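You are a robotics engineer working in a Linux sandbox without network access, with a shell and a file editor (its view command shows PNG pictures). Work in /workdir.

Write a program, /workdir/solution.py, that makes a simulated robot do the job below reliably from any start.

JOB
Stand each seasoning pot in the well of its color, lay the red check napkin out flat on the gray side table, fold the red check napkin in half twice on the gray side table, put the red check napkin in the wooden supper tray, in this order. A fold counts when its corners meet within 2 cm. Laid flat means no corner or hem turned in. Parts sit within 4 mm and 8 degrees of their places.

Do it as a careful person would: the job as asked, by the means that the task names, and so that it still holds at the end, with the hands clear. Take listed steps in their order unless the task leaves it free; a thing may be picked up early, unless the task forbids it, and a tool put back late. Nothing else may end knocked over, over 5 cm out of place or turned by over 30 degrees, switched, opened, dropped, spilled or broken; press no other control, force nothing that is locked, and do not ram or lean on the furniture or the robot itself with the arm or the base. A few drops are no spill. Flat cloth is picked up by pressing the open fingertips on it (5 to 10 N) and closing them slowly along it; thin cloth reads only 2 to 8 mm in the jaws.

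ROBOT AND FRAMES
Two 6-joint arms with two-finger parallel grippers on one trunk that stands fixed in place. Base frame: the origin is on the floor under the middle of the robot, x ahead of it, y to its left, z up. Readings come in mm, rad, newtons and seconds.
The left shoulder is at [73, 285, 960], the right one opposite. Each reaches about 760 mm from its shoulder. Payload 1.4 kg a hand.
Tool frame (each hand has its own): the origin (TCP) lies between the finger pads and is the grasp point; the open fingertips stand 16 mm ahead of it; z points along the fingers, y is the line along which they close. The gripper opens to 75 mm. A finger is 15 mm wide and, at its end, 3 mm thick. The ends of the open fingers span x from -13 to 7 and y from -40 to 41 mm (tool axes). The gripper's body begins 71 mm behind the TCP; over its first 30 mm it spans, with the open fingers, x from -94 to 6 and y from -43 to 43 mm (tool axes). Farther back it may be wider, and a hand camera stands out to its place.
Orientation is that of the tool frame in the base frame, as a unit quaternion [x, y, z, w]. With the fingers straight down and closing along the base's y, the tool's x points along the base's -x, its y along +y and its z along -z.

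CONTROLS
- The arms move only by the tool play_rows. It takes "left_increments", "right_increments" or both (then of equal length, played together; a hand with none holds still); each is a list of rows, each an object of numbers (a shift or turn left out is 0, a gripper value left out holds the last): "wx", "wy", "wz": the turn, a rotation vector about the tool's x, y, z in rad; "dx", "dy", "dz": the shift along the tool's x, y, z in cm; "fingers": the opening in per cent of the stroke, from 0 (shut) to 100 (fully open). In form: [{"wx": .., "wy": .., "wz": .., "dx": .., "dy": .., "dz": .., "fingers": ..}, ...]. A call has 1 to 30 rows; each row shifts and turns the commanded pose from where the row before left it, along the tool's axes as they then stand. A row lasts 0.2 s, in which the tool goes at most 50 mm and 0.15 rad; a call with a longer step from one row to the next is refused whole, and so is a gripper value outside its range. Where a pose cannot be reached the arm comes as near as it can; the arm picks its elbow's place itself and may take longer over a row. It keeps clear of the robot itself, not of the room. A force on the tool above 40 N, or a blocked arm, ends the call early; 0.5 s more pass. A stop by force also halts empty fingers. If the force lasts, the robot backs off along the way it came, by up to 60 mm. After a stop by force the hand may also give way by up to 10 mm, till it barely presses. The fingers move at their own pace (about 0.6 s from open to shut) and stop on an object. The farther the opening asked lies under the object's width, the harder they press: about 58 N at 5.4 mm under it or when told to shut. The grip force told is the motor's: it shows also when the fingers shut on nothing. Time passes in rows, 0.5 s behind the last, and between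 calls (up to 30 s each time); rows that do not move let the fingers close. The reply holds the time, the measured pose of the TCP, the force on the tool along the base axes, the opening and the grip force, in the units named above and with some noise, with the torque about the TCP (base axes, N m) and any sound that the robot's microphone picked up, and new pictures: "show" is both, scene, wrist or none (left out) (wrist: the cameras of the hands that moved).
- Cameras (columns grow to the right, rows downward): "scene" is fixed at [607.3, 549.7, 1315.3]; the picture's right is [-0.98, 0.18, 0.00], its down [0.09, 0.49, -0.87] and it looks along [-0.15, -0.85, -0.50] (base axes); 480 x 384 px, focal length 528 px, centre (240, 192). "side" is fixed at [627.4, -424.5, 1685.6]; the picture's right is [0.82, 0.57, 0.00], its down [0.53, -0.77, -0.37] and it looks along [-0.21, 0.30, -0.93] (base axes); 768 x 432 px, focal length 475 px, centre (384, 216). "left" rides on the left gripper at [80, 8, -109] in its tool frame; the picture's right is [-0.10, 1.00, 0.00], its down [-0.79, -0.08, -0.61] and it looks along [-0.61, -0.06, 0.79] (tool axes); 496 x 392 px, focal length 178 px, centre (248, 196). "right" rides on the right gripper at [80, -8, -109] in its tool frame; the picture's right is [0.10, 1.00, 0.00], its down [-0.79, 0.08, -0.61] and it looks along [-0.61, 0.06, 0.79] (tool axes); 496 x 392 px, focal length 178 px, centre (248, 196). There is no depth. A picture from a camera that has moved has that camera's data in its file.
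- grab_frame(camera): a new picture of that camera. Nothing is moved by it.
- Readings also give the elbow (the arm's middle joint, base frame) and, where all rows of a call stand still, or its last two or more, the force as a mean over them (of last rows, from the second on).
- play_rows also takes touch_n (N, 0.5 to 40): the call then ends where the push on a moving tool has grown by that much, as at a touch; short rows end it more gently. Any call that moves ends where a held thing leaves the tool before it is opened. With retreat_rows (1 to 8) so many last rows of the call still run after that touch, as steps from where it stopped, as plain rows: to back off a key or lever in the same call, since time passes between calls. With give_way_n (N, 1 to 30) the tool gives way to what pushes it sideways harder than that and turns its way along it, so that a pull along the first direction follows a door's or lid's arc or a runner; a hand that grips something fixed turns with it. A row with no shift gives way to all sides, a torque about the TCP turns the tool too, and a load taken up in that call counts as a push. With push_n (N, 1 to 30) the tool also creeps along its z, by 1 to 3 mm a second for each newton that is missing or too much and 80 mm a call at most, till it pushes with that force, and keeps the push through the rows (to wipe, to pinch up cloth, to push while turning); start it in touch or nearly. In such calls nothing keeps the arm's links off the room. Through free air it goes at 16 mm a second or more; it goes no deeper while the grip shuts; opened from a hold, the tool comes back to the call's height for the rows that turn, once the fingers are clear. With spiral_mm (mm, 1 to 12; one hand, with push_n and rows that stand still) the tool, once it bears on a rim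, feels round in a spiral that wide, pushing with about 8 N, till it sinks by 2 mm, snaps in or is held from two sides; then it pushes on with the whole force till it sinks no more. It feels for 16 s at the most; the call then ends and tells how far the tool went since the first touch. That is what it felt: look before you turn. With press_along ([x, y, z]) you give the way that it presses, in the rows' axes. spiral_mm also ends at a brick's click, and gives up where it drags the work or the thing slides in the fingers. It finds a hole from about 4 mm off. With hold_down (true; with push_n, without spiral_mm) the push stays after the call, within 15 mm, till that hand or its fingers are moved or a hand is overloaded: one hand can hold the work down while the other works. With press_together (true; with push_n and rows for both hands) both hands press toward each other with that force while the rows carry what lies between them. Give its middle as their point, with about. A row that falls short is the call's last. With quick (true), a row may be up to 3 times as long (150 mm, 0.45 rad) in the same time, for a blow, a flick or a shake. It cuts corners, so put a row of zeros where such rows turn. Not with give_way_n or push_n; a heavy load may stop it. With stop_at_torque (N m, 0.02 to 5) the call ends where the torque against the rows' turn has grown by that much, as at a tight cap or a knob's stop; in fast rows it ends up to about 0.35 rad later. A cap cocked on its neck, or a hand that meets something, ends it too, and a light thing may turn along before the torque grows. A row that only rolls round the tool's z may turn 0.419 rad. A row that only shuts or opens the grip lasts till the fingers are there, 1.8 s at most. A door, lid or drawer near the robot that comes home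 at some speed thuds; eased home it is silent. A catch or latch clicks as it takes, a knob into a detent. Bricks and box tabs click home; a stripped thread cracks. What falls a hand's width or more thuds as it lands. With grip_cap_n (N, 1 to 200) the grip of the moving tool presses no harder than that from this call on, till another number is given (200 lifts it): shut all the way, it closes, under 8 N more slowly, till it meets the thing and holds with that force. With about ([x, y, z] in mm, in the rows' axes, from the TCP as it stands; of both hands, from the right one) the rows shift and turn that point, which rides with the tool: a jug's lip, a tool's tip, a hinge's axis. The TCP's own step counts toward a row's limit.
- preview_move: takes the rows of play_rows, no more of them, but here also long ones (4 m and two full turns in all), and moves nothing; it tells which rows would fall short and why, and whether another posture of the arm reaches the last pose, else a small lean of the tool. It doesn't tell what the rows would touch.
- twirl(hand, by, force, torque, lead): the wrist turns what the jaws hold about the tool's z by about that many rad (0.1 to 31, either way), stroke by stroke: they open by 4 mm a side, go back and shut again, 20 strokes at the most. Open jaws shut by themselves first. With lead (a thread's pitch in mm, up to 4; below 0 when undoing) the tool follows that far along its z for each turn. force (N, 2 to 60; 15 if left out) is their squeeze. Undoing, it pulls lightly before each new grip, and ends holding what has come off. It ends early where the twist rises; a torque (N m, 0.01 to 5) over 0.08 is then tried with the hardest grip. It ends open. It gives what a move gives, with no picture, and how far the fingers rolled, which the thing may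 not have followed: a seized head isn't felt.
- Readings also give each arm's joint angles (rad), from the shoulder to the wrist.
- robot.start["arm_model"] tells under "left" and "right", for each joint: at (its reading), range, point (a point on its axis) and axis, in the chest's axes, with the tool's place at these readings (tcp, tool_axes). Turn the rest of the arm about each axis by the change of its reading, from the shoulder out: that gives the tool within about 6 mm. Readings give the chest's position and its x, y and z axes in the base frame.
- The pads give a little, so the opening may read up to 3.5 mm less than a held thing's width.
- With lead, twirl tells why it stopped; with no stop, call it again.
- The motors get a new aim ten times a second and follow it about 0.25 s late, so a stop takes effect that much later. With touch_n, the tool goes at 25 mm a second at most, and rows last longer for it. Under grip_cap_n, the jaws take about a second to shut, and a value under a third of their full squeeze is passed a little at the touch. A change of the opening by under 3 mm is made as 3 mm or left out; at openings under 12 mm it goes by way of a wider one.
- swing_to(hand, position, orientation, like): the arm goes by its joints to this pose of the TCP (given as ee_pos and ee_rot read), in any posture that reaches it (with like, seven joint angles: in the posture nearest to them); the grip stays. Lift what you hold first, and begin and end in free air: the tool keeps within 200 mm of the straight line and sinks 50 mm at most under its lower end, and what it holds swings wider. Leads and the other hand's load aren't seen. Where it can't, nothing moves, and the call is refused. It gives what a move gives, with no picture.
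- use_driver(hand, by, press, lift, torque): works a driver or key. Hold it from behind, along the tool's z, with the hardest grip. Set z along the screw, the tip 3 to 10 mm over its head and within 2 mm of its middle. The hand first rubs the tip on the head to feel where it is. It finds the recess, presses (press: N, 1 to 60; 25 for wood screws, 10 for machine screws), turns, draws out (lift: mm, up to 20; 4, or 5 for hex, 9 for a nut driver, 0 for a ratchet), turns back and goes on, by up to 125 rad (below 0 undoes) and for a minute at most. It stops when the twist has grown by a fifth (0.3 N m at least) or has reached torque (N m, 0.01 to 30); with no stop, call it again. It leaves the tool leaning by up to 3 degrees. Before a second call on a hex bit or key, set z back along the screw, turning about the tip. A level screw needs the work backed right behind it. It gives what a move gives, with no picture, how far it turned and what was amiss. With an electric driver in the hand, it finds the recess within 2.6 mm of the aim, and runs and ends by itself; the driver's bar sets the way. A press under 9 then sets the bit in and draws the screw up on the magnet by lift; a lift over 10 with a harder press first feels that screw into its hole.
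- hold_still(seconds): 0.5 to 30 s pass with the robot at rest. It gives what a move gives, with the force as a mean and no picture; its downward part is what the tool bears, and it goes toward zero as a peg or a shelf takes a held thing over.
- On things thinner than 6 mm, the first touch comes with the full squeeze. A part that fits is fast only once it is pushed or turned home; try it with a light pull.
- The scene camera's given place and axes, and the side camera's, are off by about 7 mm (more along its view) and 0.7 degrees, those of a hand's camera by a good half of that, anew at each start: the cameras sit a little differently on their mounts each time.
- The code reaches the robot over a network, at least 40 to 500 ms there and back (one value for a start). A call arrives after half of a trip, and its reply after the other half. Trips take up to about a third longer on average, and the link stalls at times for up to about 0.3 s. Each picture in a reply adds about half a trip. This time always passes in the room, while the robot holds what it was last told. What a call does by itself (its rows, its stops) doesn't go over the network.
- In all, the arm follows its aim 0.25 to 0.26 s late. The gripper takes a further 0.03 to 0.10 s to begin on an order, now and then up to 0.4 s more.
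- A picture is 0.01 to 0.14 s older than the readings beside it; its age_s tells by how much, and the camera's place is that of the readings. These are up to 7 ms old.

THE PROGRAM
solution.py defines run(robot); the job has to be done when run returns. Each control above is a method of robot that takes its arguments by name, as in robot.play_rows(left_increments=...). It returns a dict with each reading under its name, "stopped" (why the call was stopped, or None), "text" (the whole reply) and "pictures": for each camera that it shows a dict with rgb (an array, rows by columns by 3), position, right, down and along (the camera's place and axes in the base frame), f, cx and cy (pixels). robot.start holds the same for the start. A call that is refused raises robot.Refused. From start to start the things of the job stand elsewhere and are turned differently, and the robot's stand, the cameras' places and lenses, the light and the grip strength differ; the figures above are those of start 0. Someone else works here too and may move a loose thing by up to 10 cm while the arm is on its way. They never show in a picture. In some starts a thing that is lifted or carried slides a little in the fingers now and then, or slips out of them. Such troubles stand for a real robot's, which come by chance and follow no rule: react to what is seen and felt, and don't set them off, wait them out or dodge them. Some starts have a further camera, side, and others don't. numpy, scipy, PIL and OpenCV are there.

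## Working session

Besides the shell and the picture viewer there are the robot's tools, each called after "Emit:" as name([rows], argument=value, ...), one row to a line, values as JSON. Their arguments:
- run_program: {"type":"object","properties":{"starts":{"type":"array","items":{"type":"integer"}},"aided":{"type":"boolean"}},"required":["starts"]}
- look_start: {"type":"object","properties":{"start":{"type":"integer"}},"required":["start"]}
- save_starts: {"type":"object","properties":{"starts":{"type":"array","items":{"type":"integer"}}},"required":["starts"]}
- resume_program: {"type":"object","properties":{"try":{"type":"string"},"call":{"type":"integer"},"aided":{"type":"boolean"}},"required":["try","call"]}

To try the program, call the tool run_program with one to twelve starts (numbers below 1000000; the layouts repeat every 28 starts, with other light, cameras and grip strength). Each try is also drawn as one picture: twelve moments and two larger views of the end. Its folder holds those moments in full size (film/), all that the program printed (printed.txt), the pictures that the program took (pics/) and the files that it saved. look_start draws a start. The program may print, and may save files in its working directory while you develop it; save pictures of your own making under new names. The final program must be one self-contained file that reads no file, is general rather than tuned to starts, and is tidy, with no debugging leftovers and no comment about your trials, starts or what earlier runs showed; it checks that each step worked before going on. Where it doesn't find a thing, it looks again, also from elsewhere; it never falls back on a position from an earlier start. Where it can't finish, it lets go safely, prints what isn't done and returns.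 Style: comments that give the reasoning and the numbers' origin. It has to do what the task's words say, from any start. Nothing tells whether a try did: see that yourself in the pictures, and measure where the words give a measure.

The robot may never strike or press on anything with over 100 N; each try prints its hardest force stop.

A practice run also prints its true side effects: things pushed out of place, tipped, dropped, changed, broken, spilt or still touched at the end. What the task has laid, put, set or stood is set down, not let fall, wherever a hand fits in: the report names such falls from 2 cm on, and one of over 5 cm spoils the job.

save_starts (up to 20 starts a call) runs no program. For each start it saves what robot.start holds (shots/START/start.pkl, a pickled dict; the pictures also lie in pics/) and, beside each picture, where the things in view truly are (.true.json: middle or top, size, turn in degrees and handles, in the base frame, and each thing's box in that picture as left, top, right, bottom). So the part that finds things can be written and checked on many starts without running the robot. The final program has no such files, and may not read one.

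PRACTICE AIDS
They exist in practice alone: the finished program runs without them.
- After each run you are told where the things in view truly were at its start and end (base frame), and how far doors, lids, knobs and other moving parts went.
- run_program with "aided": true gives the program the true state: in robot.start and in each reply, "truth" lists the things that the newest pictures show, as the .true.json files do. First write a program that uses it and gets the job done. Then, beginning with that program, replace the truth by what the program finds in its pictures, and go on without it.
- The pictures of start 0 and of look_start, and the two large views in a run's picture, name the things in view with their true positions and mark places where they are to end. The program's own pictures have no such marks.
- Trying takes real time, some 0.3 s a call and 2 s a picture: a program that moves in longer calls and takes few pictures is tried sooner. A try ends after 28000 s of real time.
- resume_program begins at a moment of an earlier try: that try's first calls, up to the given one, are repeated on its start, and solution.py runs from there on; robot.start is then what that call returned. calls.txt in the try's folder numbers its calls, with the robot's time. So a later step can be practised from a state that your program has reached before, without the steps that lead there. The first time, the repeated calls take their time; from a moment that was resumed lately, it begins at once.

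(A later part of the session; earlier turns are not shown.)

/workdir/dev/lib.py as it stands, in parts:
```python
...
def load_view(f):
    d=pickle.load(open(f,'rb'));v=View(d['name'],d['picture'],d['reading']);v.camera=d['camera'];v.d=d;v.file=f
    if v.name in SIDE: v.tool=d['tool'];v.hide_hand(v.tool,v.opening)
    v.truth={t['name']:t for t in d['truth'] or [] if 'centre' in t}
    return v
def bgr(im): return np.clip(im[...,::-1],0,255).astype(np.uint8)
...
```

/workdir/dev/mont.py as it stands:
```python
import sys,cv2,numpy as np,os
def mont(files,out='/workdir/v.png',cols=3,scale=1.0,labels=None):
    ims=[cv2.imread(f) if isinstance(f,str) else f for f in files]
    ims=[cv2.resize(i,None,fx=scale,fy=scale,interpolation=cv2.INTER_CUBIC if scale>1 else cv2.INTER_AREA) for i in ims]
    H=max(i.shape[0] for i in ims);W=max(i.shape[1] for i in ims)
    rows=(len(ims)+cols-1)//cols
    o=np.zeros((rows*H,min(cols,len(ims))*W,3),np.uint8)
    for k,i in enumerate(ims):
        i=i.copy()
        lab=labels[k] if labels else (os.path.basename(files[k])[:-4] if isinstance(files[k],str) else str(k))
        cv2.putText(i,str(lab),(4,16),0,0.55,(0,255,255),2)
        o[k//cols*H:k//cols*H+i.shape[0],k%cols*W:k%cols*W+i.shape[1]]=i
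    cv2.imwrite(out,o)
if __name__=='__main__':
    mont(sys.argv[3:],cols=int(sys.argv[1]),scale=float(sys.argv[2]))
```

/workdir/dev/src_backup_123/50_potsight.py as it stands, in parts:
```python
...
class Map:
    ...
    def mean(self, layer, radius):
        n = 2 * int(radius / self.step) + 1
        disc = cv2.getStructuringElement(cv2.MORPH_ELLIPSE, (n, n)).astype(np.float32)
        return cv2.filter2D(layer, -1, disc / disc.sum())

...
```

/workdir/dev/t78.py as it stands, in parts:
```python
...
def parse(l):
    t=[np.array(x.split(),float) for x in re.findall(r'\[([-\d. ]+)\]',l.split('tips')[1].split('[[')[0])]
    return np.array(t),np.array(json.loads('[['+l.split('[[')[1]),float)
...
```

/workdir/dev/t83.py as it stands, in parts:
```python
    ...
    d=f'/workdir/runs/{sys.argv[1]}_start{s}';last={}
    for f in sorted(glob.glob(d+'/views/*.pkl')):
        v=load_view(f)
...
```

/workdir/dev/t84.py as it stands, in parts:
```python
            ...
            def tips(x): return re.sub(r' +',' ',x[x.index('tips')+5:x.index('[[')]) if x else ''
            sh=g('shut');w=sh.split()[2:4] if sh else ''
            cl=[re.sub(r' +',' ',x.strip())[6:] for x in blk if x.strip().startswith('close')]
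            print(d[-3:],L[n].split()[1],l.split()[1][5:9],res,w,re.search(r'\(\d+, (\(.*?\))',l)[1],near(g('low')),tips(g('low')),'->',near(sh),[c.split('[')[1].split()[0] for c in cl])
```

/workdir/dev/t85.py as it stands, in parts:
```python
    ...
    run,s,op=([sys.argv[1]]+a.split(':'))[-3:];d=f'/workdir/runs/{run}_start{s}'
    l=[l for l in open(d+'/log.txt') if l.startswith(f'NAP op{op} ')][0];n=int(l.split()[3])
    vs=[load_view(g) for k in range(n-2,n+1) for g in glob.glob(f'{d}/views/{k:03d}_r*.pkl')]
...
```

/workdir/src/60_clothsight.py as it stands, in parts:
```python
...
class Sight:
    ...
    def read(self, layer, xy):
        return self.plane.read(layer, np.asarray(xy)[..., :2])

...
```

View /workdir/v.png

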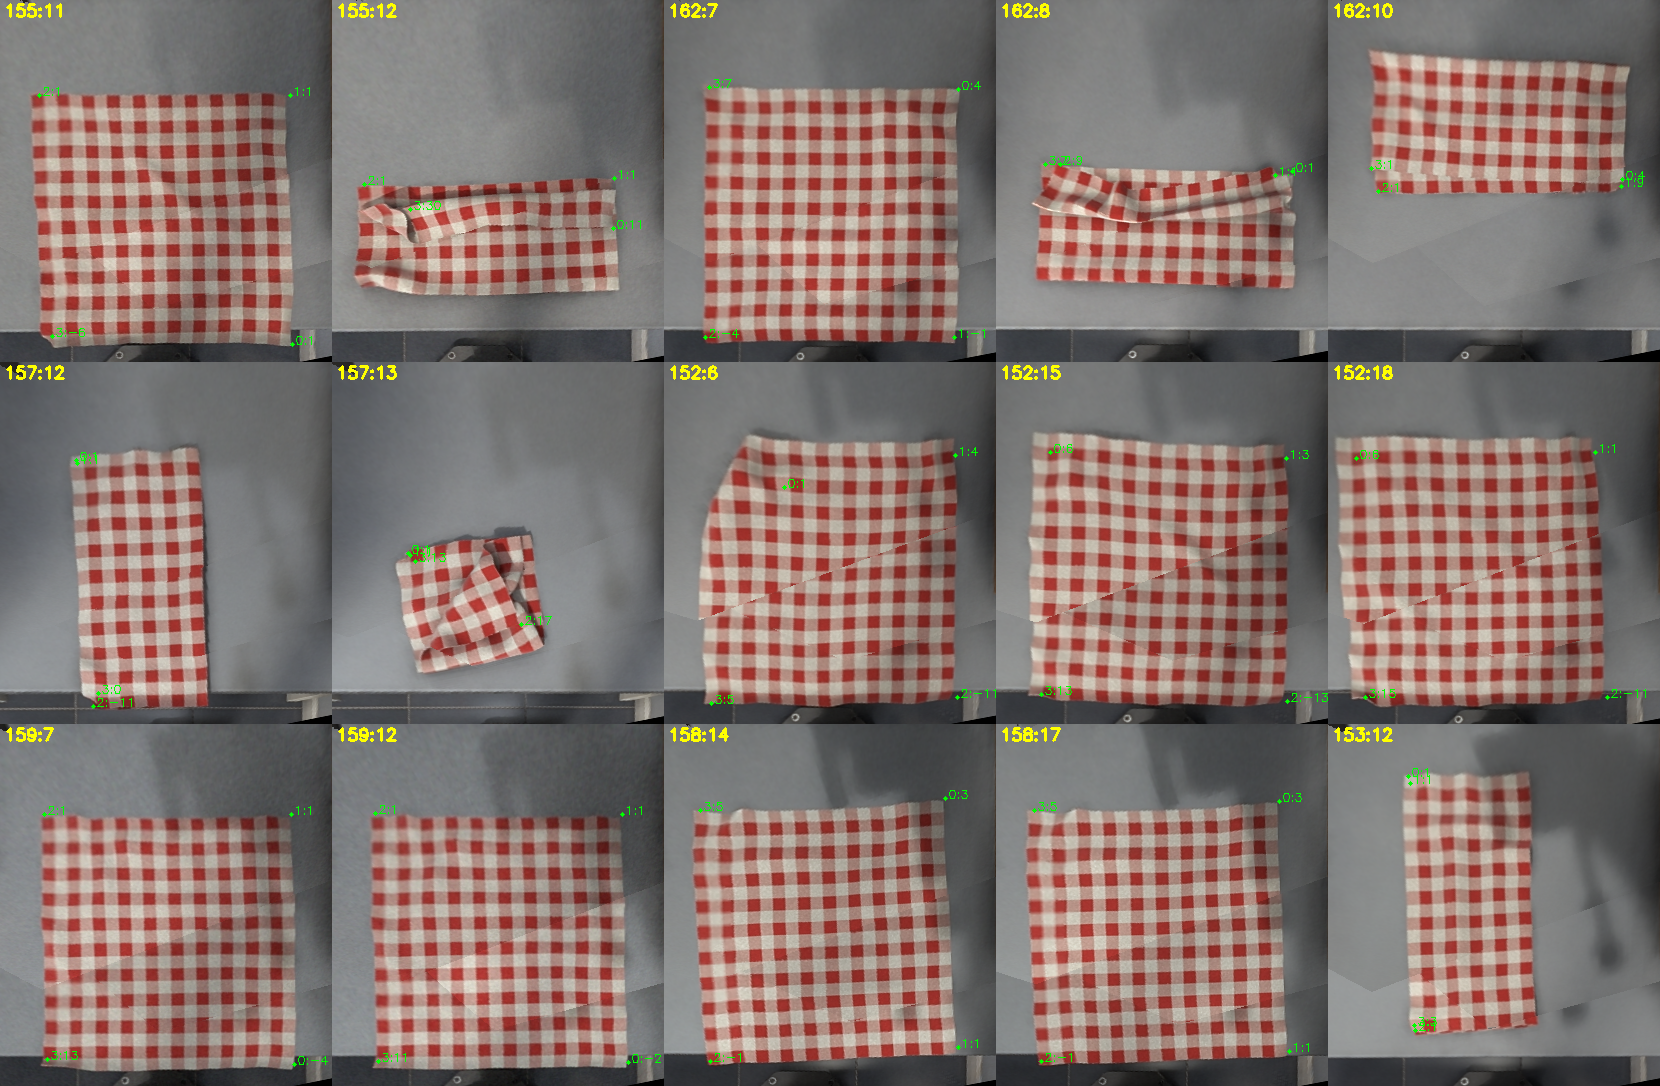

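```bash
cd /workdir/dev; grep -n "def ANGLES" -A3 devtools.py cloth3.py; cat lib.py | head -30; grep -n "def aim" -A6 ../src/10_geometry.py; cat > t86.py <<'E'
from lib import *
import re
for run in sys.argv[1:]:
  for d in sorted(glob.glob(f'/workdir/runs/{run}_start*')):
    L=open(d+'/log.txt').read().split('\n')
    for i,l in enumerate(L):
        if l.strip().startswith('down w'):
            j=next((k for k in range(i,len(L)) if L[k].startswith('NAP')),None)
            if not j: continue
            n=int(L[j].split()[3]);after=np.array(eval(L[j][L[j].index('[['):L[j].index(']]')+2]))-[0,0,740]
            c=np.array(eval(l[l.index('[['):]));tips=np.array([[float(x) for x in t.split()] for t in re.findall(r'\[([-\d. ]+)\]',l)[:2]])
            up=np.argsort(-c[:,2])[:2];up=up[np.argsort(-c[up,1])]
            fs=sorted(glob.glob(d+'/views/*.pkl'));fs=[f for f in fs if int(f.split('/')[-1][:3])<n-3 and 'scene' not in f][-2:]
            tl=[]
            for f in fs:
                v=load_view(f);R=v.d['R'] if 'R' in v.d else None
                tl.append((f.split('_')[-1][0],int(np.degrees(np.arcsin(abs(R[2,1])))),int(np.degrees(np.arcsin(R[0,2]))),int(np.degrees(np.arcsin(R[1,2])))) if R is not None else list(v.d))
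            print(run,d[-3:],'fold',1 if abs(tips[0,1]-tips[1,1])>180 else 2,tl,'rel',(c[up]-tips).round().astype(int).tolist(),'moved',(after[up]-c[up])[:,:2].tolist(),'z',after[up,2].tolist())
E
python3 t86.py 124 | sed -e "s/, /,/g" -e "s/'//g" | cut -c1-200
```

```text
devtools.py:36:def ANGLES(R):
devtools.py-37-    d = R @ [0, 1, 0]; return int(round(np.degrees(np.arctan2(-d[0], d[1])))), int(round(np.degrees(np.arccos(-R[2, 2]))))
devtools.py-38-def DEBUG_HOVER(rig, colour, hover, foot):
devtools.py-39-    v = rig.look('right'); T = {t['name']: t for t in LAST_TRUTH[0] or [] if 'centre' in t}
import glob,pickle,sys,json
sys.path.insert(0,'/workdir/dev')
for _f in sorted(glob.glob('/workdir/src/[0-8]*.py')): exec(compile(open(_f).read(),_f,'exec'))
np.set_printoptions(precision=2,suppress=True,linewidth=170)
from mont import mont
def truth_of(i):
    th={}
    for f in glob.glob(f'/workdir/shots/{i}/pics/*.true.json'):
        for t in json.load(open(f))['things']: th[t['name']+('_top' if 'top' in t else '')]=t
    return th
def load_view(f):
    d=pickle.load(open(f,'rb'));v=View(d['name'],d['picture'],d['reading']);v.camera=d['camera'];v.d=d;v.file=f
    if v.name in SIDE: v.tool=d['tool'];v.hide_hand(v.tool,v.opening)
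    v.truth={t['name']:t for t in d['truth'] or [] if 'centre' in t}
    return v
def bgr(im): return np.clip(im[...,::-1],0,255).astype(np.uint8)
def ortho(v,x0,x1,y0,y1,res=1.,z=742):
    X,Y=np.meshgrid(np.arange(x1,x0,-res),np.arange(y1,y0,-res),indexing='ij')
    im=bgr(sample(v.image,v.project(np.stack([X,Y,0*X+z],-1)))*1.3).copy()
    for x in range(int(x0)//50*50+50,int(x1),50):
        for y in range(int(y0)//50*50+50,int(y1),50): cv2.circle(im,(int((y1-y)/res),int((x1-x)/res)),1,(255,255,0),-1)
        cv2.putText(im,str(x),(0,int((x1-x)/res)),0,.35,(255,255,0))
    for y in range(int(y0)//50*50+50,int(y1),50): cv2.putText(im,str(y),(int((y1-y)/res)-10,im.shape[0]-3),0,.35,(255,255,0))
    n=v.truth.get('red check napkin')
    if n:
        for i,c in enumerate(n['own_corners']):
            c=v.on_plane(v.project(np.array(c,float)),z);cv2.putText(im,str(i),(int((y1-c[1])/res)+3,int((x1-c[0])/res)),0,.4,(0,255,0));cv2.circle(im,(int((y1-c[1])/res),int((x1-c[0])/res)),2,(0,255,0),-1)
    return im
class FakeRobot:
    def __init__(s, fixed):
84:def aim(heading, lean=0.0):
85-    """Tool orientation with a level closing line: the fingers lean from straight down
86-    towards `heading` (both in degrees), and the camera is on the side they lean away from."""
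87-    return rot_z(np.radians(heading)) @ rot_y(-np.radians(lean)) @ DOWN
88-
89-
90-def arm_base(hand):
124 153 fold 1 [[name,picture,reading,camera,tool,tools,truth,tray],[name,picture,reading,camera,tool,tools,truth,tray]] rel [[11,6,22],[7,-23,18]] moved [[17,6],[17,-1]] z [3,8]
124 153 fold 1 [[name,picture,reading,camera,tool,tools,truth,tray],[name,picture,reading,camera,tool,tools,truth,tray]] rel [[10,15,22],[10,-20,23]] moved [[29,-4],[36,-2]] z [6,1]
124 153 fold 2 [[name,picture,reading,camera,tool,tools,truth,tray],[name,picture,reading,camera,tool,tools,truth,tray]] rel [[7,26,22],[18,89,25]] moved [[12,0],[5,9]] z [4,11]
124 154 fold 1 [[name,picture,reading,camera,tool,tools,truth,tray],[name,picture,reading,camera,tool,tools,truth,tray]] rel [[9,4,18],[10,-24,15]] moved [[19,12],[17,0]] z [10,6]
124 154 fold 2 [[name,picture,reading,camera,tool,tools,truth,tray],[name,picture,reading,camera,tool,tools,truth,tray]] rel [[13,14,31],[9,112,27]] moved [[19,7],[20,9]] z [14,9]
124 155 fold 1 [[name,picture,reading,camera,tool,tools,truth,tray],[name,picture,reading,camera,tool,tools,truth,tray]] rel [[13,-17,22],[2,-20,25]] moved [[-22,-14],[-34,-1]] z [30,11]
124 156 fold 1 [[name,picture,reading,camera,tool,tools,truth,tray],[name,picture,reading,camera,tool,tools,truth,tray]] rel [[4,15,18],[-4,-16,12]] moved [[30,-2],[19,2]] z [5,11]
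124 156 fold 2 [[name,picture,reading,camera,tool,tools,truth,tray],[name,picture,reading,camera,tool,tools,truth,tray]] rel [[9,11,22],[-3,98,25]] moved [[17,6],[15,10]] z [16,22]
124 157 fold 1 [[name,picture,reading,camera,tool,tools,truth,tray],[name,picture,reading,camera,tool,tools,truth,tray]] rel [[11,-11,10],[17,-15,18]] moved [[8,11],[12,-6]] z [2,1]
124 157 fold 2 [[name,picture,reading,camera,tool,tools,truth,tray],[name,picture,reading,camera,tool,tools,truth,tray]] rel [[6,2,7],[-65,-16,8]] moved [[13,5],[-3,0]] z [13,17]
124 158 fold 1 [[name,picture,reading,camera,tool,tools,truth,tray],[name,picture,reading,camera,tool,tools,truth,tray]] rel [[6,3,9],[10,-18,21]] moved [[36,2],[2,-10]] z [1,3]
124 158 fold 2 [[name,picture,reading,camera,tool,tools,truth,tray],[name,picture,reading,camera,tool,tools,truth,tray]] rel [[13,7,23],[4,103,24]] moved [[22,7],[17,7]] z [2,4]
124 159 fold 1 [[name,picture,reading,camera,tool,tools,truth,tray],[name,picture,reading,camera,tool,tools,truth,tray]] rel [[8,2,12],[15,-21,18]] moved [[11,6],[15,0]] z [7,1]
124 159 fold 2 [[name,picture,reading,camera,tool,tools,truth,tray],[name,picture,reading,camera,tool,tools,truth,tray]] rel [[10,14,20],[-1,98,24]] moved [[13,11],[27,15]] z [6,4]
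124 161 fold 1 [[name,picture,reading,camera,tool,tools,truth,tray],[name,picture,reading,camera,tool,tools,truth,tray]] rel [[11,8,26],[9,-20,25]] moved [[20,11],[16,-5]] z [4,7]
124 161 fold 2 [[name,picture,reading,camera,tool,tools,truth,tray],[name,picture,reading,camera,tool,tools,truth,tray]] rel [[5,11,12],[0,105,34]] moved [[29,7],[30,12]] z [6,1]
124 162 fold 1 [[name,picture,reading,camera,tool,tools,truth,tray],[name,picture,reading,camera,tool,tools,truth,tray]] rel [[11,3,21],[11,6,9]] moved [[22,1],[14,-6]] z [9,1]
```

```bash
cd /workdir/dev; sed -i "s/R=v.d\['R'\] if 'R' in v.d else None/R=v.d['tool'][1]/" t86.py; sed -i "s/tl.append((f.split('_')\[-1\]\[0\],/tl.append((/" t86.py; python3 t86.py 124 123 | sed -e "s/, /,/g" -e "s/'//g" | cut -c1-200; cat > t87.py <<'E'
from lib import *
ims=[];lab=[]
for a in sys.argv[2:]:
    s,op=a.split(':');d=f'/workdir/runs/{sys.argv[1]}_start{s}'
    n=int([l for l in open(d+'/log.txt') if l.startswith(f'NAP op{op} ')][0].split()[3])
    fs=[f for f in sorted(glob.glob(d+'/views/*.pkl')) if int(f.split('/')[-1][:3])<n-3][-2:]
    for f in fs:
        v=load_view(f);ims.append(cv2.resize(bgr(v.image*1.3)[120:392,60:436],None,fx=1.1,fy=1.1));lab.append(a+' '+v.name)
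mont(ims,cols=4,labels=lab)
E
python3 t87.py 124 155:12 162:8 159:19 157:10
```

```text
124 153 fold 1 [(20,-18,-19),(20,-17,19)] rel [[11,6,22],[7,-23,18]] moved [[17,6],[17,-1]] z [3,8]
124 153 fold 1 [(21,-15,-27),(20,-17,19)] rel [[10,15,22],[10,-20,23]] moved [[29,-4],[36,-2]] z [6,1]
124 153 fold 2 [(22,-13,-34),(14,-5,45)] rel [[7,26,22],[18,89,25]] moved [[12,0],[5,9]] z [4,11]
124 154 fold 1 [(20,-17,-18),(20,-19,11)] rel [[9,4,18],[10,-24,15]] moved [[19,12],[17,0]] z [10,6]
124 154 fold 2 [(22,-13,-34),(22,-21,38)] rel [[13,14,31],[9,112,27]] moved [[19,7],[20,9]] z [14,9]
124 155 fold 1 [(20,-17,-19),(20,-18,18)] rel [[13,-17,22],[2,-20,25]] moved [[-22,-14],[-34,-1]] z [30,11]
124 156 fold 1 [(8,-7,-31),(5,-7,17)] rel [[4,15,18],[-4,-16,12]] moved [[30,-2],[19,2]] z [5,11]
124 156 fold 2 [(21,-13,-34),(13,-5,44)] rel [[9,11,22],[-3,98,25]] moved [[17,6],[15,10]] z [16,22]
124 157 fold 1 [(20,-17,-19),(20,-19,11)] rel [[11,-11,10],[17,-15,18]] moved [[8,11],[12,-6]] z [2,1]
124 157 fold 2 [(22,-13,-34),(23,-21,37)] rel [[6,2,7],[-65,-16,8]] moved [[13,5],[-3,0]] z [13,17]
124 158 fold 1 [(22,-13,-34),(20,-20,4)] rel [[6,3,9],[10,-18,21]] moved [[36,2],[2,-10]] z [1,3]
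124 158 fold 2 [(23,-10,-42),(22,-13,34)] rel [[13,7,23],[4,103,24]] moved [[22,7],[17,7]] z [2,4]
124 159 fold 1 [(20,-15,-26),(20,-17,18)] rel [[8,2,12],[15,-21,18]] moved [[11,6],[15,0]] z [7,1]
124 159 fold 2 [(22,-13,-34),(14,-5,46)] rel [[10,14,20],[-1,98,24]] moved [[13,11],[27,15]] z [6,4]
124 161 fold 1 [(20,-15,-26),(20,-19,11)] rel [[11,8,26],[9,-20,25]] moved [[20,11],[16,-5]] z [4,7]
124 161 fold 2 [(21,-15,-27),(14,-6,46)] rel [[5,11,12],[0,105,34]] moved [[29,7],[30,12]] z [6,1]
124 162 fold 1 [(21,-16,-26),(20,-17,19)] rel [[11,3,21],[11,6,9]] moved [[22,1],[14,-6]] z [9,1]
123 143 fold 1 [(19,-19,-3),(20,-17,19)] rel [[30,24,-4],[13,236,20]] moved [[2,1],[20,18]] z [5,7]
123 146 fold 1 [(20,-20,-3),(20,-19,11)] rel [[7,2,12],[7,-7,10]] moved [[10,6],[12,-12]] z [12,5]
123 146 fold 2 [(23,-11,-42),(34,-26,36)] rel [[7,-2,10],[-129,-58,-2]] moved [[24,5],[1,0]] z [2,6]
123 148 fold 1 [(5,-4,-10),(6,-7,24)] rel [[2,8,-1],[10,-20,-5]] moved [[38,6],[-1,-5]] z [27,1]
```

View /workdir/v.png

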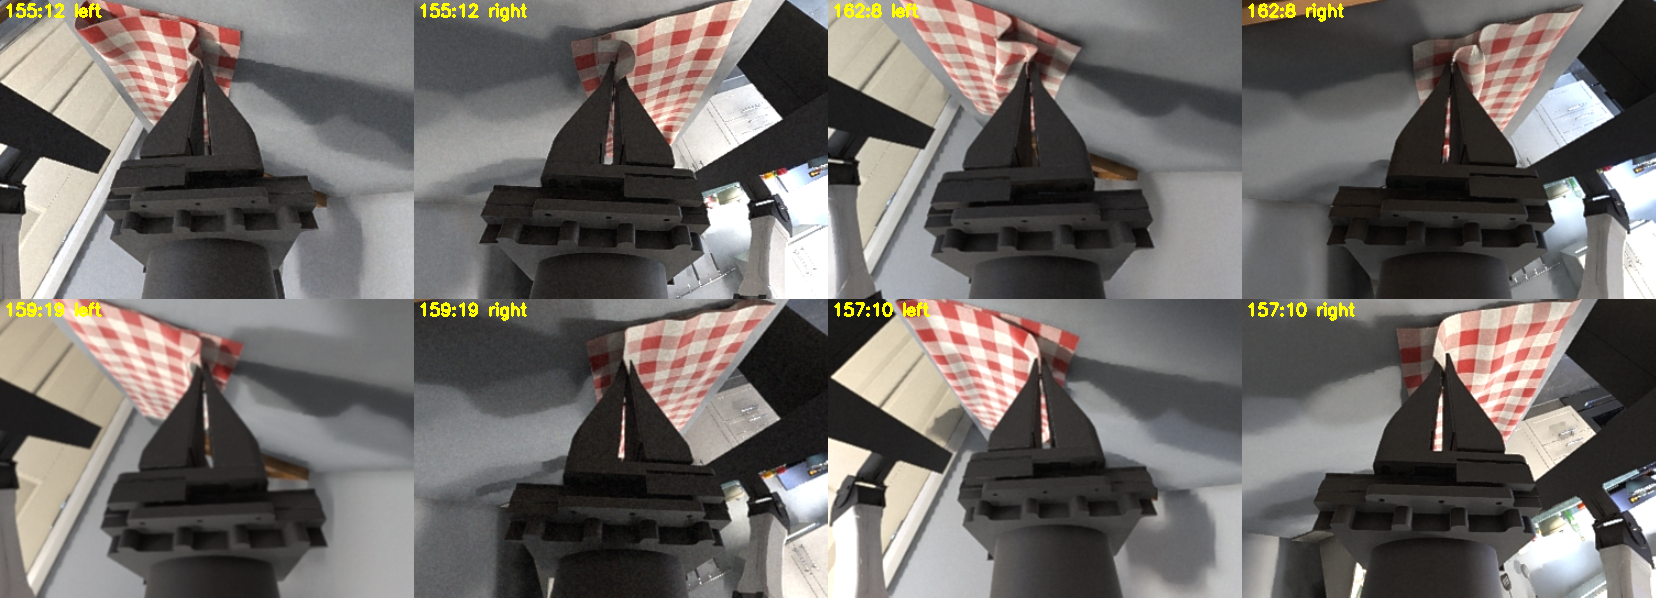

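```bash
cd /workdir; cat > dev/t88.py <<'E'
import sys,re,glob,numpy as np
for run in sys.argv[1:]:
  for d in sorted(glob.glob(f'/workdir/runs/{run}_start*')):
    L=open(d+'/log.txt').read().split('\n');up=None;last=''
    for i,l in enumerate(L):
        if l.startswith('OP') : last=l.split()[1]
        if l.strip().startswith('apex w'):
            c=np.array(eval(l[l.index('[['):]));up=np.argsort(-c[:,2])[:2];wide=abs(c[up[0],1]-c[up[1],1])>150
            if wide: fold=1;up1=up
            else: fold=2
        if l.startswith('NAP') and up is not None and '[[' in l:
            c=np.array(eval(l[l.index('[['):l.index(']]')+2]),float)-[0,0,740];st=L[i+1].split()[1] if L[i+1].startswith('STATE') else 'bay'
            if st in('open','flat') and last!='scoopFolding': up=None;continue
            if fold==1:
                lo=[k for k in range(4) if k not in up]
                pairs=[(u,[k for k in lo if (k-u)%2][0]) for u in up]
                a=c[pairs[0][1]]-c[pairs[1][1]];a[2]=0;a/=np.linalg.norm(a)
                if a[1]-a[0]<0: a=-a;pairs=pairs[::-1]
                o=np.array([a[1],-a[0],0]);pr=pairs
                print(d[-3:],l.split()[1],last[:7],'F1 L/R (out,left,zup,zlo)',[[int((c[u]-c[k])@o),int((c[u]-c[k])@a),int(c[u,2]),int(c[k,2])] for u,k in pairs],'len',int(np.linalg.norm(c[pairs[0][0]]-c[pairs[1][0]])),int(np.linalg.norm(c[pairs[0][1]]-c[pairs[1][1]])))
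            else:
                order=[pr[1][1],pr[1][0],pr[0][0],pr[0][1]]
                D=np.linalg.norm(c[:,None]-c[None],axis=2).max();Dxy=np.linalg.norm(c[:,None,:2]-c[None,:,:2],axis=2).max()
                print(d[-3:],l.split()[1],last[:7],'   F2 bottom..top',[(c[k]-c[order[0]]*[1,1,0]).astype(int).tolist() for k in order],'max',int(D),'xy',int(Dxy),'mean',int(np.linalg.norm(c-c.mean(0),axis=1).max()))
E
python3 dev/t88.py 124 | sed -e "s/, /,/g" | grep -v " bay "
```

```text
153 op7 scoopFo F1 L/R (out,left,zup,zlo) [[4,-8,3,1],[-5,-9,8,1]] len 287 285
153 op8 turn F1 L/R (out,left,zup,zlo) [[3,-7,2,1],[-3,-8,1,1]] len 287 285
153 op9 slide F1 L/R (out,left,zup,zlo) [[2,1,-6,-14],[0,-6,1,1]] len 291 282
153 op10 undo F1 L/R (out,left,zup,zlo) [[2,-7,3,1],[1,-7,1,1]] len 291 291
153 op11 slide F1 L/R (out,left,zup,zlo) [[0,4,-6,-14],[3,-6,1,1]] len 292 281
153 op12 undo F1 L/R (out,left,zup,zlo) [[0,-5,3,1],[2,-8,1,1]] len 293 290
153 op17 scoopFo F1 L/R (out,left,zup,zlo) [[7,-6,6,2],[15,-2,1,2]] len 280 284
153 op18 turn F1 L/R (out,left,zup,zlo) [[12,-8,3,1],[23,0,1,1]] len 276 284
153 op19 slide F1 L/R (out,left,zup,zlo) [[18,-5,-1,-8],[25,5,1,2]] len 280 291
153 op20 scoopFo    F2 bottom..top [[0,0,1],[0,26,1],[-10,18,4],[-12,1,11]] max 29 xy 27 mean 16
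153 op21 spin    F2 bottom..top [[0,0,1],[-26,9,1],[-22,-4,4],[-8,-11,19]] max 32 xy 27 mean 16
153 op22 tray    F2 bottom..top [[0,0,8],[-29,2,7],[-15,-7,10],[0,-19,24]] max 39 xy 35 mean 20
154 op11 scoopFo F1 L/R (out,left,zup,zlo) [[-5,-5,10,1],[-7,-8,6,8]] len 288 285
154 op12 turn F1 L/R (out,left,zup,zlo) [[-6,-5,10,1],[-7,-8,7,9]] len 290 287
154 op13 slide F1 L/R (out,left,zup,zlo) [[-4,-2,4,-8],[-5,-6,7,9]] len 293 289
154 op14 scoopFo    F2 bottom..top [[0,0,5],[9,-7,4],[12,-10,9],[11,-11,14]] max 17 xy 15 mean 11
154 op15 spin    F2 bottom..top [[0,0,5],[7,8,4],[9,11,9],[9,8,14]] max 15 xy 14 mean 9
154 op16 tray    F2 bottom..top [[0,0,12],[5,5,12],[8,3,16],[-2,-14,15]] max 20 xy 20 mean 13
155 op12 scoopFo F1 L/R (out,left,zup,zlo) [[-31,-53,30,1],[-58,2,11,1]] len 240 294
156 op6 scoopFo F1 L/R (out,left,zup,zlo) [[10,-10,5,1],[-16,6,11,1]] len 268 285
156 op7 turn F1 L/R (out,left,zup,zlo) [[9,-9,5,0],[-16,8,11,1]] len 266 282
156 op8 slide F1 L/R (out,left,zup,zlo) [[8,-1,1,-14],[-16,9,11,1]] len 278 288
156 op9 scoopFo    F2 bottom..top [[0,0,1],[-8,-17,10],[-2,2,16],[-2,-6,22]] max 21 xy 19 mean 12
156 op10 spin    F2 bottom..top [[0,0,1],[11,-14,10],[-4,1,16],[1,-4,22]] max 22 xy 21 mean 13
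156 op11 spin    F2 bottom..top [[0,0,1],[16,-6,10],[-4,-3,17],[3,-5,22]] max 21 xy 20 mean 12
156 op12 tray    F2 bottom..top [[0,0,7],[16,-16,9],[0,-2,10],[-1,-19,19]] max 22 xy 22 mean 14
157 op10 scoopFo F1 L/R (out,left,zup,zlo) [[-7,-17,2,1],[0,-2,1,1]] len 270 285
157 op11 turn F1 L/R (out,left,zup,zlo) [[-7,-17,2,1],[0,-3,1,1]] len 266 281
157 op12 slide F1 L/R (out,left,zup,zlo) [[-6,-14,0,-11],[0,-3,1,1]] len 275 286
157 op13 scoopFo    F2 bottom..top [[0,0,1],[2,2,1],[-7,-6,13],[-81,-130,17]] max 156 xy 155 mean 113
158 op20 scoopFo F1 L/R (out,left,zup,zlo) [[6,-19,1,5],[-19,-12,3,3]] len 281 287
158 op21 turn F1 L/R (out,left,zup,zlo) [[6,-17,1,5],[-19,-13,2,2]] len 284 287
158 op22 slide F1 L/R (out,left,zup,zlo) [[6,-15,1,-5],[-19,-12,2,2]] len 288 290
158 op23 scoopFo    F2 bottom..top [[0,0,1],[16,-16,1],[18,-19,2],[14,-23,4]] max 27 xy 26 mean 18
158 op24 spin    F2 bottom..top [[0,0,1],[21,2,1],[25,2,2],[17,-5,5]] max 25 xy 25 mean 15
158 op25 spin    F2 bottom..top [[0,0,1],[17,12,1],[20,13,2],[16,5,5]] max 23 xy 23 mean 15
158 op26 tray    F2 bottom..top [[0,0,34],[10,-1,37],[14,-4,38],[14,-7,25]] max 18 xy 15 mean 10
159 op19 scoopFo F1 L/R (out,left,zup,zlo) [[-5,-9,7,1],[3,-7,1,1]] len 285 286
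159 op20 turn F1 L/R (out,left,zup,zlo) [[-5,-10,7,1],[4,-5,1,1]] len 288 292
159 op21 slide F1 L/R (out,left,zup,zlo) [[-6,-9,7,-8],[4,-4,1,1]] len 284 290
159 op22 scoopFo    F2 bottom..top [[0,0,1],[-3,10,1],[10,-15,4],[-8,-4,6]] max 28 xy 28 mean 16
159 op23 spin    F2 bottom..top [[0,0,1],[-8,-8,1],[7,14,4],[8,-7,9]] max 26 xy 26 mean 15
159 op24 tray    F2 bottom..top [[0,0,7],[-8,0,7],[13,2,10],[-5,-23,11]] max 30 xy 30 mean 18
161 op7 scoopFo F1 L/R (out,left,zup,zlo) [[4,-8,4,1],[-1,0,7,1]] len 281 290
161 op8 turn F1 L/R (out,left,zup,zlo) [[4,-7,4,1],[0,2,8,1]] len 282 293
161 op9 slide F1 L/R (out,left,zup,zlo) [[3,1,-7,-23],[0,2,7,1]] len 285 286
161 op10 undo F1 L/R (out,left,zup,zlo) [[0,-6,6,4],[-1,0,6,1]] len 278 284
161 op11 slide F1 L/R (out,left,zup,zlo) [[2,-2,-5,-14],[0,2,7,1]] len 287 291
161 op12 scoopFo    F2 bottom..top [[0,0,1],[-1,-1,4],[21,-22,1],[9,-22,6]] max 30 xy 30 mean 17
161 op13 spin    F2 bottom..top [[0,0,1],[1,0,4],[10,29,1],[15,17,6]] max 30 xy 30 mean 17
161 op14 spin    F2 bottom..top [[0,0,1],[2,-1,4],[30,11,1],[25,0,6]] max 31 xy 31 mean 18
161 op15 spin    F2 bottom..top [[0,0,1],[2,-1,4],[33,3,1],[25,-6,6]] max 33 xy 33 mean 18
161 op16 tray    F2 bottom..top [[0,0,13],[4,-3,26],[137,-91,7],[127,-103,11]] max 164 xy 164 mean 83
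162 op8 scoopFo F1 L/R (out,left,zup,zlo) [[0,-17,9,7],[-4,19,1,1]] len 253 291
```

```bash
cd /workdir; cat > dev/t89.py <<'E'
import sys,re,glob,numpy as np
np.set_printoptions(precision=0,suppress=True,linewidth=200)
def P(l): return np.array(eval(l[l.index('[['):l.index(']]')+2]),float)
def T(l): return np.array([[float(x) for x in t.split()] for t in re.findall(r'\[([-\d. ]+)\]',l)[:2]])
I=lambda a:str(np.round(a).astype(int).tolist()).replace(' ','')
for run in sys.argv[1:]:
  for d in sorted(glob.glob(f'/workdir/runs/{run}_start*')):
    L=open(d+'/log.txt').read().split('\n')
    for i,l in enumerate(L):
        if l.startswith('OP scoopFolding'):
            j=next((k for k in range(i,len(L)) if L[k].startswith('NAP')),None);B={x.split()[0]:x for x in L[i:j] if x.split()[1:2]==['w']}
            if 'down' not in B or not j: continue
            far=[np.array(re.search(r'\[(.*?)\]',x)[1].split(),float) for x in L[i:j] if x.strip().startswith('far')]
            ap,dn,lo,sh,af=P(B['apex']),P(B['down']),P(B['low']),P(B['shut']),P(L[j])-[-3,0,740]
            up=np.argsort(lo[:,0])[:2];low=[k for k in range(4) if k not in up];wide=abs(lo[up[0],1]-lo[up[1],1])>150
            td,ts=T(B['down']),T(B['shut'])
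            if wide:
                up=up[np.argsort(-lo[up,1])];low=np.array(low)[np.argsort(-lo[low,1])]
                for h in (0,1):
                    print(d[-3:],'F1','LR'[h],'bite',I(ts[h,:2]-lo[up[h],:2]),'z',I(lo[up[h],2]),'| far est-true',I(far[h][:2]-ap[low[h],:2]),'lower moved',I(af[low[h],:2]-ap[low[h],:2]),'| tip-lower',I(td[h,:2]-dn[low[h],:2]),'| upper-tip',I(af[up[h],:2]-td[h,:2]),'gap',I(af[up[h]]-af[low[h]]))
            else:
                print(d[-3:],'F2  ','bite',I(ts[0,:2]-lo[up,:2]),'| far est-true',I(far[0][:2]-ap[low,:2]),'lower moved',I(af[low,:2]-ap[low,:2]),'| tip-lower',I(td[0,:2]-dn[low,:2]),'| upper-tip',I(af[up,:2]-td[0,:2]), 'dx R-L',I(td[1,0]-td[0,0]))
E
python3 dev/t89.py 124
```

```text
153 F1 L bite [20,-13] z 12 | far est-true [3,-21] lower moved [-1,0] | tip-lower [-27,-20] | upper-tip [31,12] gap [5,-8,2]
153 F1 R bite [19,25] z -6 | far est-true [-2,20] lower moved [0,-1] | tip-lower [-33,13] | upper-tip [27,-24] gap [-5,-10,7]
153 F1 L bite [22,-23] z 2 | far est-true [-5,-20] lower moved [-1,-1] | tip-lower [-36,-18] | upper-tip [42,11] gap [7,-7,4]
153 F1 R bite [17,22] z -2 | far est-true [-4,21] lower moved [0,-3] | tip-lower [-34,17] | upper-tip [50,-22] gap [15,-3,-1]
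153 F2   bite [[21,-9],[16,-29]] | far est-true [[0,-11],[2,-37]] lower moved [[-1,-1],[1,-1]] | tip-lower [[-33,-9],[-33,-34]] | upper-tip [[20,9],[22,26]] dx R-L -6
154 F1 L bite [18,-14] z 3 | far est-true [-5,-20] lower moved [1,1] | tip-lower [-34,-23] | upper-tip [31,16] gap [-5,-6,9]
154 F1 R bite [14,27] z -8 | far est-true [-2,17] lower moved [4,-2] | tip-lower [-34,14] | upper-tip [30,-24] gap [-7,-9,-2]
154 F2   bite [[23,-24],[23,-20]] | far est-true [[13,-26],[3,-20]] lower moved [[4,2],[3,1]] | tip-lower [[-21,-30],[-31,-24]] | upper-tip [[35,21],[36,22]] dx R-L 3
155 F1 L bite [13,-9] z -6 | far est-true [2,-19] lower moved [-3,-1] | tip-lower [-27,-24] | upper-tip [-6,-31] gap [-30,-54,29]
155 F1 R bite [23,24] z 1 | far est-true [-1,22] lower moved [-1,-1] | tip-lower [-31,21] | upper-tip [-29,-21] gap [-59,1,10]
156 F1 L bite [24,-16] z 0 | far est-true [0,-17] lower moved [-2,2] | tip-lower [-26,-23] | upper-tip [37,13] gap [10,-11,4]
156 F1 R bite [6,18] z -11 | far est-true [-5,24] lower moved [0,-1] | tip-lower [-34,21] | upper-tip [18,-14] gap [-16,7,10]
156 F2   bite [[27,-8],[26,-18]] | far est-true [[13,-8],[4,-25]] lower moved [[2,0],[1,0]] | tip-lower [[-21,2],[-30,-15]] | upper-tip [[29,9],[29,17]] dx R-L 14
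157 F1 L bite [19,-12] z 15 | far est-true [-2,-17] lower moved [-3,0] | tip-lower [-32,-18] | upper-tip [22,0] gap [-7,-18,1]
157 F1 R bite [21,22] z -7 | far est-true [0,25] lower moved [1,0] | tip-lower [-32,18] | upper-tip [32,-21] gap [0,-3,0]
157 F2   bite [[14,-13],[-1,-7]] | far est-true [[1,-23],[3,-21]] lower moved [[-2,1],[-2,1]] | tip-lower [[-32,-14],[-30,-12]] | upper-tip [[-52,-118],[22,6]] dx R-L 13
158 F1 L bite [17,-17] z -2 | far est-true [-7,-24] lower moved [1,2] | tip-lower [-35,-22] | upper-tip [45,5] gap [7,-19,-4]
158 F1 R bite [17,25] z 1 | far est-true [-4,20] lower moved [1,-2] | tip-lower [-33,15] | upper-tip [15,-28] gap [-19,-13,0]
158 F2   bite [[23,-7],[17,-16]] | far est-true [[14,-43],[-2,-24]] lower moved [[2,1],[2,4]] | tip-lower [[-17,-31],[-33,-14]] | upper-tip [[34,10],[38,14]] dx R-L 10
159 F1 L bite [21,-16] z 4 | far est-true [0,-16] lower moved [-1,1] | tip-lower [-29,-16] | upper-tip [22,8] gap [-6,-9,6]
159 F1 R bite [20,25] z -2 | far est-true [0,19] lower moved [0,0] | tip-lower [-30,13] | upper-tip [33,-21] gap [3,-8,0]
159 F2   bite [[21,-18],[11,-12]] | far est-true [[1,-19],[-2,-9]] lower moved [[-1,0],[-1,0]] | tip-lower [[-32,-39],[-35,-29]] | upper-tip [[26,25],[44,14]] dx R-L 15
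161 F1 L bite [22,-17] z -12 | far est-true [1,-21] lower moved [1,1] | tip-lower [-31,-26] | upper-tip [34,18] gap [4,-9,3]
161 F1 R bite [14,25] z -11 | far est-true [0,23] lower moved [0,-2] | tip-lower [-30,23] | upper-tip [28,-25] gap [-2,0,6]
161 F2   bite [[25,-19],[22,-16]] | far est-true [[6,-20],[6,-22]] lower moved [[-1,1],[-1,0]] | tip-lower [[-28,-38],[-29,-40]] | upper-tip [[49,18],[37,18]] dx R-L 16
162 F1 L bite [19,-20] z -4 | far est-true [-6,-19] lower moved [1,1] | tip-lower [-35,-21] | upper-tip [36,4] gap [0,-18,2]
162 F1 R bite [18,22] z -1 | far est-true [-2,23] lower moved [1,0] | tip-lower [-31,20] | upper-tip [28,0] gap [-4,20,0]
```

```bash
cd /workdir; for x in 159:op21 161:op11 154:op13 158:op22 156:op8 153:op19; do s=${x%:*}; op=${x#*:}; echo == $x; awk "/^NAP $op /{f=1;next} f&&/^NAP/{exit} f" runs/124_start$s/log.txt | grep -E "OP|apex|far|down" | sed -e 's/  */ /g' -e 's/, /,/g' | cut -c1-150; done
```

```text
== 159:op21
OP scoopFolding [[-275.0,393.0],[-273.0,287.0]] (44,(-28,0),[(-90,44),(90,44)])
 apex w 2.3 2.3 tips [-231.1 390.1 143.5] [-232.1 286. 141.5] [[-85,433,1],[-82,423,1],[-230,397,165],[-229,381,168]]
 far left [-84. 414.4 743. ] 0.033643693806946415
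 far right [-69. 261.5 743. ] 0.17637909426094467
 down w 2.3 2.3 tips [-116.7 394.4 8.5] [-101.9 294.8 10.5] [[-85,433,1],[-82,423,1],[-107,408,29],[-103,393,34]]
== 161:op11
OP scoopFolding [[-279.0,426.0],[-272.0,325.0]] (57,(-28,0),[(-90,44),(90,44)])
 TEXT ["right hand out of reach,approached as far as the arm can: row 6 (row 6: the arm would meet the robot's body; short by 8.0 mm and 0.0 rad)"]
 TEXT ["right hand out of reach,approached as far as the arm can: row 1 (row 1: the arm would meet the robot's body; short by 8.0 mm and 0.0 rad)"]
 apex w 2.6 2.2 tips [-230.4 424.8 142.7] [-230. 324. 141.] [[-228,426,178],[-102,473,6],[-101,475,1],[-230,434,154]]
 far left [-95.5 452.8 743. ] 0.06497124901885434
 far right [-78. 306.8 743. ] 0.04854931504879305
 down w 2.6 2.2 tips [-130. 435.4 8.8] [-114.1 336.1 9.5] [[-114,441,43],[-102,473,8],[-101,475,1],[-125,446,21]]
== 154:op13
OP scoopFolding [[-278.0,390.0],[-274.0,290.0]] (55,(-25,0),[(-90,43),(90,43)])
 apex w 2.2 1.9 tips [-230. 388.2 142.4] [-229.6 288.8 141.4] [[-230,394,177],[-97,439,8],[-87,433,7],[-229,393,175]]
 far left [-83.6 412.8 743. ] 0.037173253337789564
 far right [-78.5 293.4 743. ] 0.034930729588533986
 down w 2.2 1.9 tips [-116.8 409.2 8.7] [-113.4 309.6 11.1] [[-104,423,40],[-96,439,9],[-86,433,8],[-104,422,38]]
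== 158:op22
OP scoopFolding [[-274.0,354.0],[-272.0,252.0]] (59,(-28,0),[(-90,44),(90,51)])
 apex w 2.1 2.1 tips [-232.4 352.5 143.9] [-228.9 250.9 142.7] [[-101,399,2],[-85,380,2],[-230,352,169],[-230,349,169]]
 far left [-86.6 355.7 743. ] 0.034313248564541016
 far right [-75.1 265.5 743. ] 0.16399838481284182
 down w 2.1 2.1 tips [-119.1 366.9 10.9] [-108.9 267.1 11.3] [[-102,398,1],[-86,381,2],[-106,374,34],[-105,370,35]]
== 156:op8
OP scoopFolding [[-278.0,391.0],[-275.0,288.0]] (39,(-36,0),[(-90,49),(90,49)])
 apex w 2.4 2.4 tips [-232.6 388.4 142.1] [-232.9 289. 140.7] [[-232,393,167],[-98,403,11],[-89,420,1],[-233,381,167]]
 far left [-85.4 394.6 743. ] 0.04352241492341342
 far right [-73.3 303.3 743. ] 0.0283680110651699
 down w 2.4 2.4 tips [-118.8 405. 8.9] [-105.1 305.7 9.6] [[-110,416,31],[-98,403,11],[-89,420,1],[-108,404,35]]
== 153:op19
OP scoopFolding [[-275.0,388.0],[-274.0,291.0]] (45,(-28,0),[(-90,44),(90,44)])
 apex w 2.4 2.1 tips [-232. 382.8 140.9] [-231.5 292. 140.5] [[-79,409,2],[-81,435,1],[-231,406,163],[-232,379,165]]
 far left [-79. 397.7 743. ] 0.06345993882207011
 far right [-83.5 301.5 743. ] 0.03252204099862025
 down w 2.4 2.1 tips [-111.7 399.8 10.4] [-118. 311.4 11.3] [[-79,409,2],[-79,434,1],[-105,426,32],[-100,400,36]]
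```

```bash
cd /workdir/dev; cat > t90.py <<'E'
from lib import *
ims=[];lab=[]
for a in sys.argv[2:]:
    s,op,h=a.split(':');d=f'/workdir/runs/{sys.argv[1]}_start{s}'
    n=int([l for l in open(d+'/log.txt') if l.startswith(f'NAP op{op} ')][0].split()[3])
    fs=[f for f in sorted(glob.glob(d+f'/views/*_{h}*.pkl')) if int(f.split('/')[-1][:3])>n][:2]
    for f in fs:
        v=load_view(f);ims.append(cv2.resize(bgr(v.image*1.3)[110:330,110:390],None,fx=1.5,fy=1.5));lab.append(a+' '+v.name)
mont(ims,cols=4,labels=lab)
E
python3 t90.py 124 159:7:l 159:15:l 152:11:l 153:6:l 162:7:r 155:11:l; grep -A12 "NAP op9 " ../runs/124_start153/log.txt | cut -c1-200; grep -A9 "NAP op9 " ../runs/124_start161/log.txt | cut -c1-220
```

```text
NAP op9 view 85 [[20, 410, 741], [13, 410, 741], [-269, 407, 726], [-271, 409, 734]] 0.5 752.0 sides [291, 7, 282, 8] t 903.7 real 1410 call 0
STATE strip 8.48528137423857 [171] folds 1 area 0.49 steps 2 None
OP scoopFolding [[-279.0, 391.0], [-277.0, 289.0]] (50, (-28, 0), [(-90, 44), (90, 44)])
   close left [ 4.5 -4.5] 0.06
   TEXT ["left hand out of reach, approached as far as the arm can: row 5 (row 5: the arm would meet the robot's body; short by 6.0 mm and 0.0 rad)"]
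   TEXT ["left hand out of reach, approached as far as the arm can: row 1 (row 1: the arm would meet the robot's body; short by 7.0 mm and 0.0 rad)"]
   TEXT ["left hand out of reach, approached as far as the arm can: row 1 (row 1: the arm would meet the robot's body; short by 10.0 mm and 0.0 rad)"]
   TEXT ["left hand out of reach, approached as far as the arm can: row 1 (row 1: the arm would meet the robot's body; short by 10.0 mm and 0.0 rad)"]
   close right [-0.5  2.5] 0.1
   low w 75.0 75.0 tips [-249.7  391.4   34.1] [-242.7  288.7  -10.2] [[24, 410, 1], [17, 410, 1], [-265, 408, -14], [-267, 410, -6]]
OP caught
OP undo
   plans [17, 11]
NAP op9 view 83 [[-282, 446, 733], [3, 450, 747], [5, 451, 741], [-280, 443, 717]] 0.48 750.0 sides [16, 285, 6, 286] t 781.4 real 1142 call 0
STATE strip 16.401219466856727 [171] folds 1 area 0.47 steps 2 None
OP scoopFolding [[-279.0, 427.0], [-275.0, 325.0]] (57, (-28, 0), [(-90, 44), (90, 44)])
   close left [ 1.6 -7.2] 0.21
   close right [-0.5  1.5] 0.12
   TEXT ["right hand out of reach, approached as far as the arm can: row 5 (row 5: the arm would meet the robot's body; short by 7.0 mm and 0.0 rad)"]
   TEXT ["right hand out of reach, approached as far as the arm can: row 1 (row 1: the arm would meet the robot's body; short by 9.0 mm and 0.0 rad)"]
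   TEXT ["right hand out of reach, approached as far as the arm can: row 1 (row 1: the arm would meet the robot's body; short by 8.0 mm and 0.0 rad)"]
   TEXT ["right hand out of reach, approached as far as the arm can: row 1 (row 1: the arm would meet the robot's body; short by 9.0 mm and 0.0 rad)"]
   low w 74.7 75.1 tips [-242.1  426.4  -10.2] [-249.9  326.    33.9] [[-278, 446, -7], [7, 450, 7], [9, 451, 1], [-275, 443, -24]]
```

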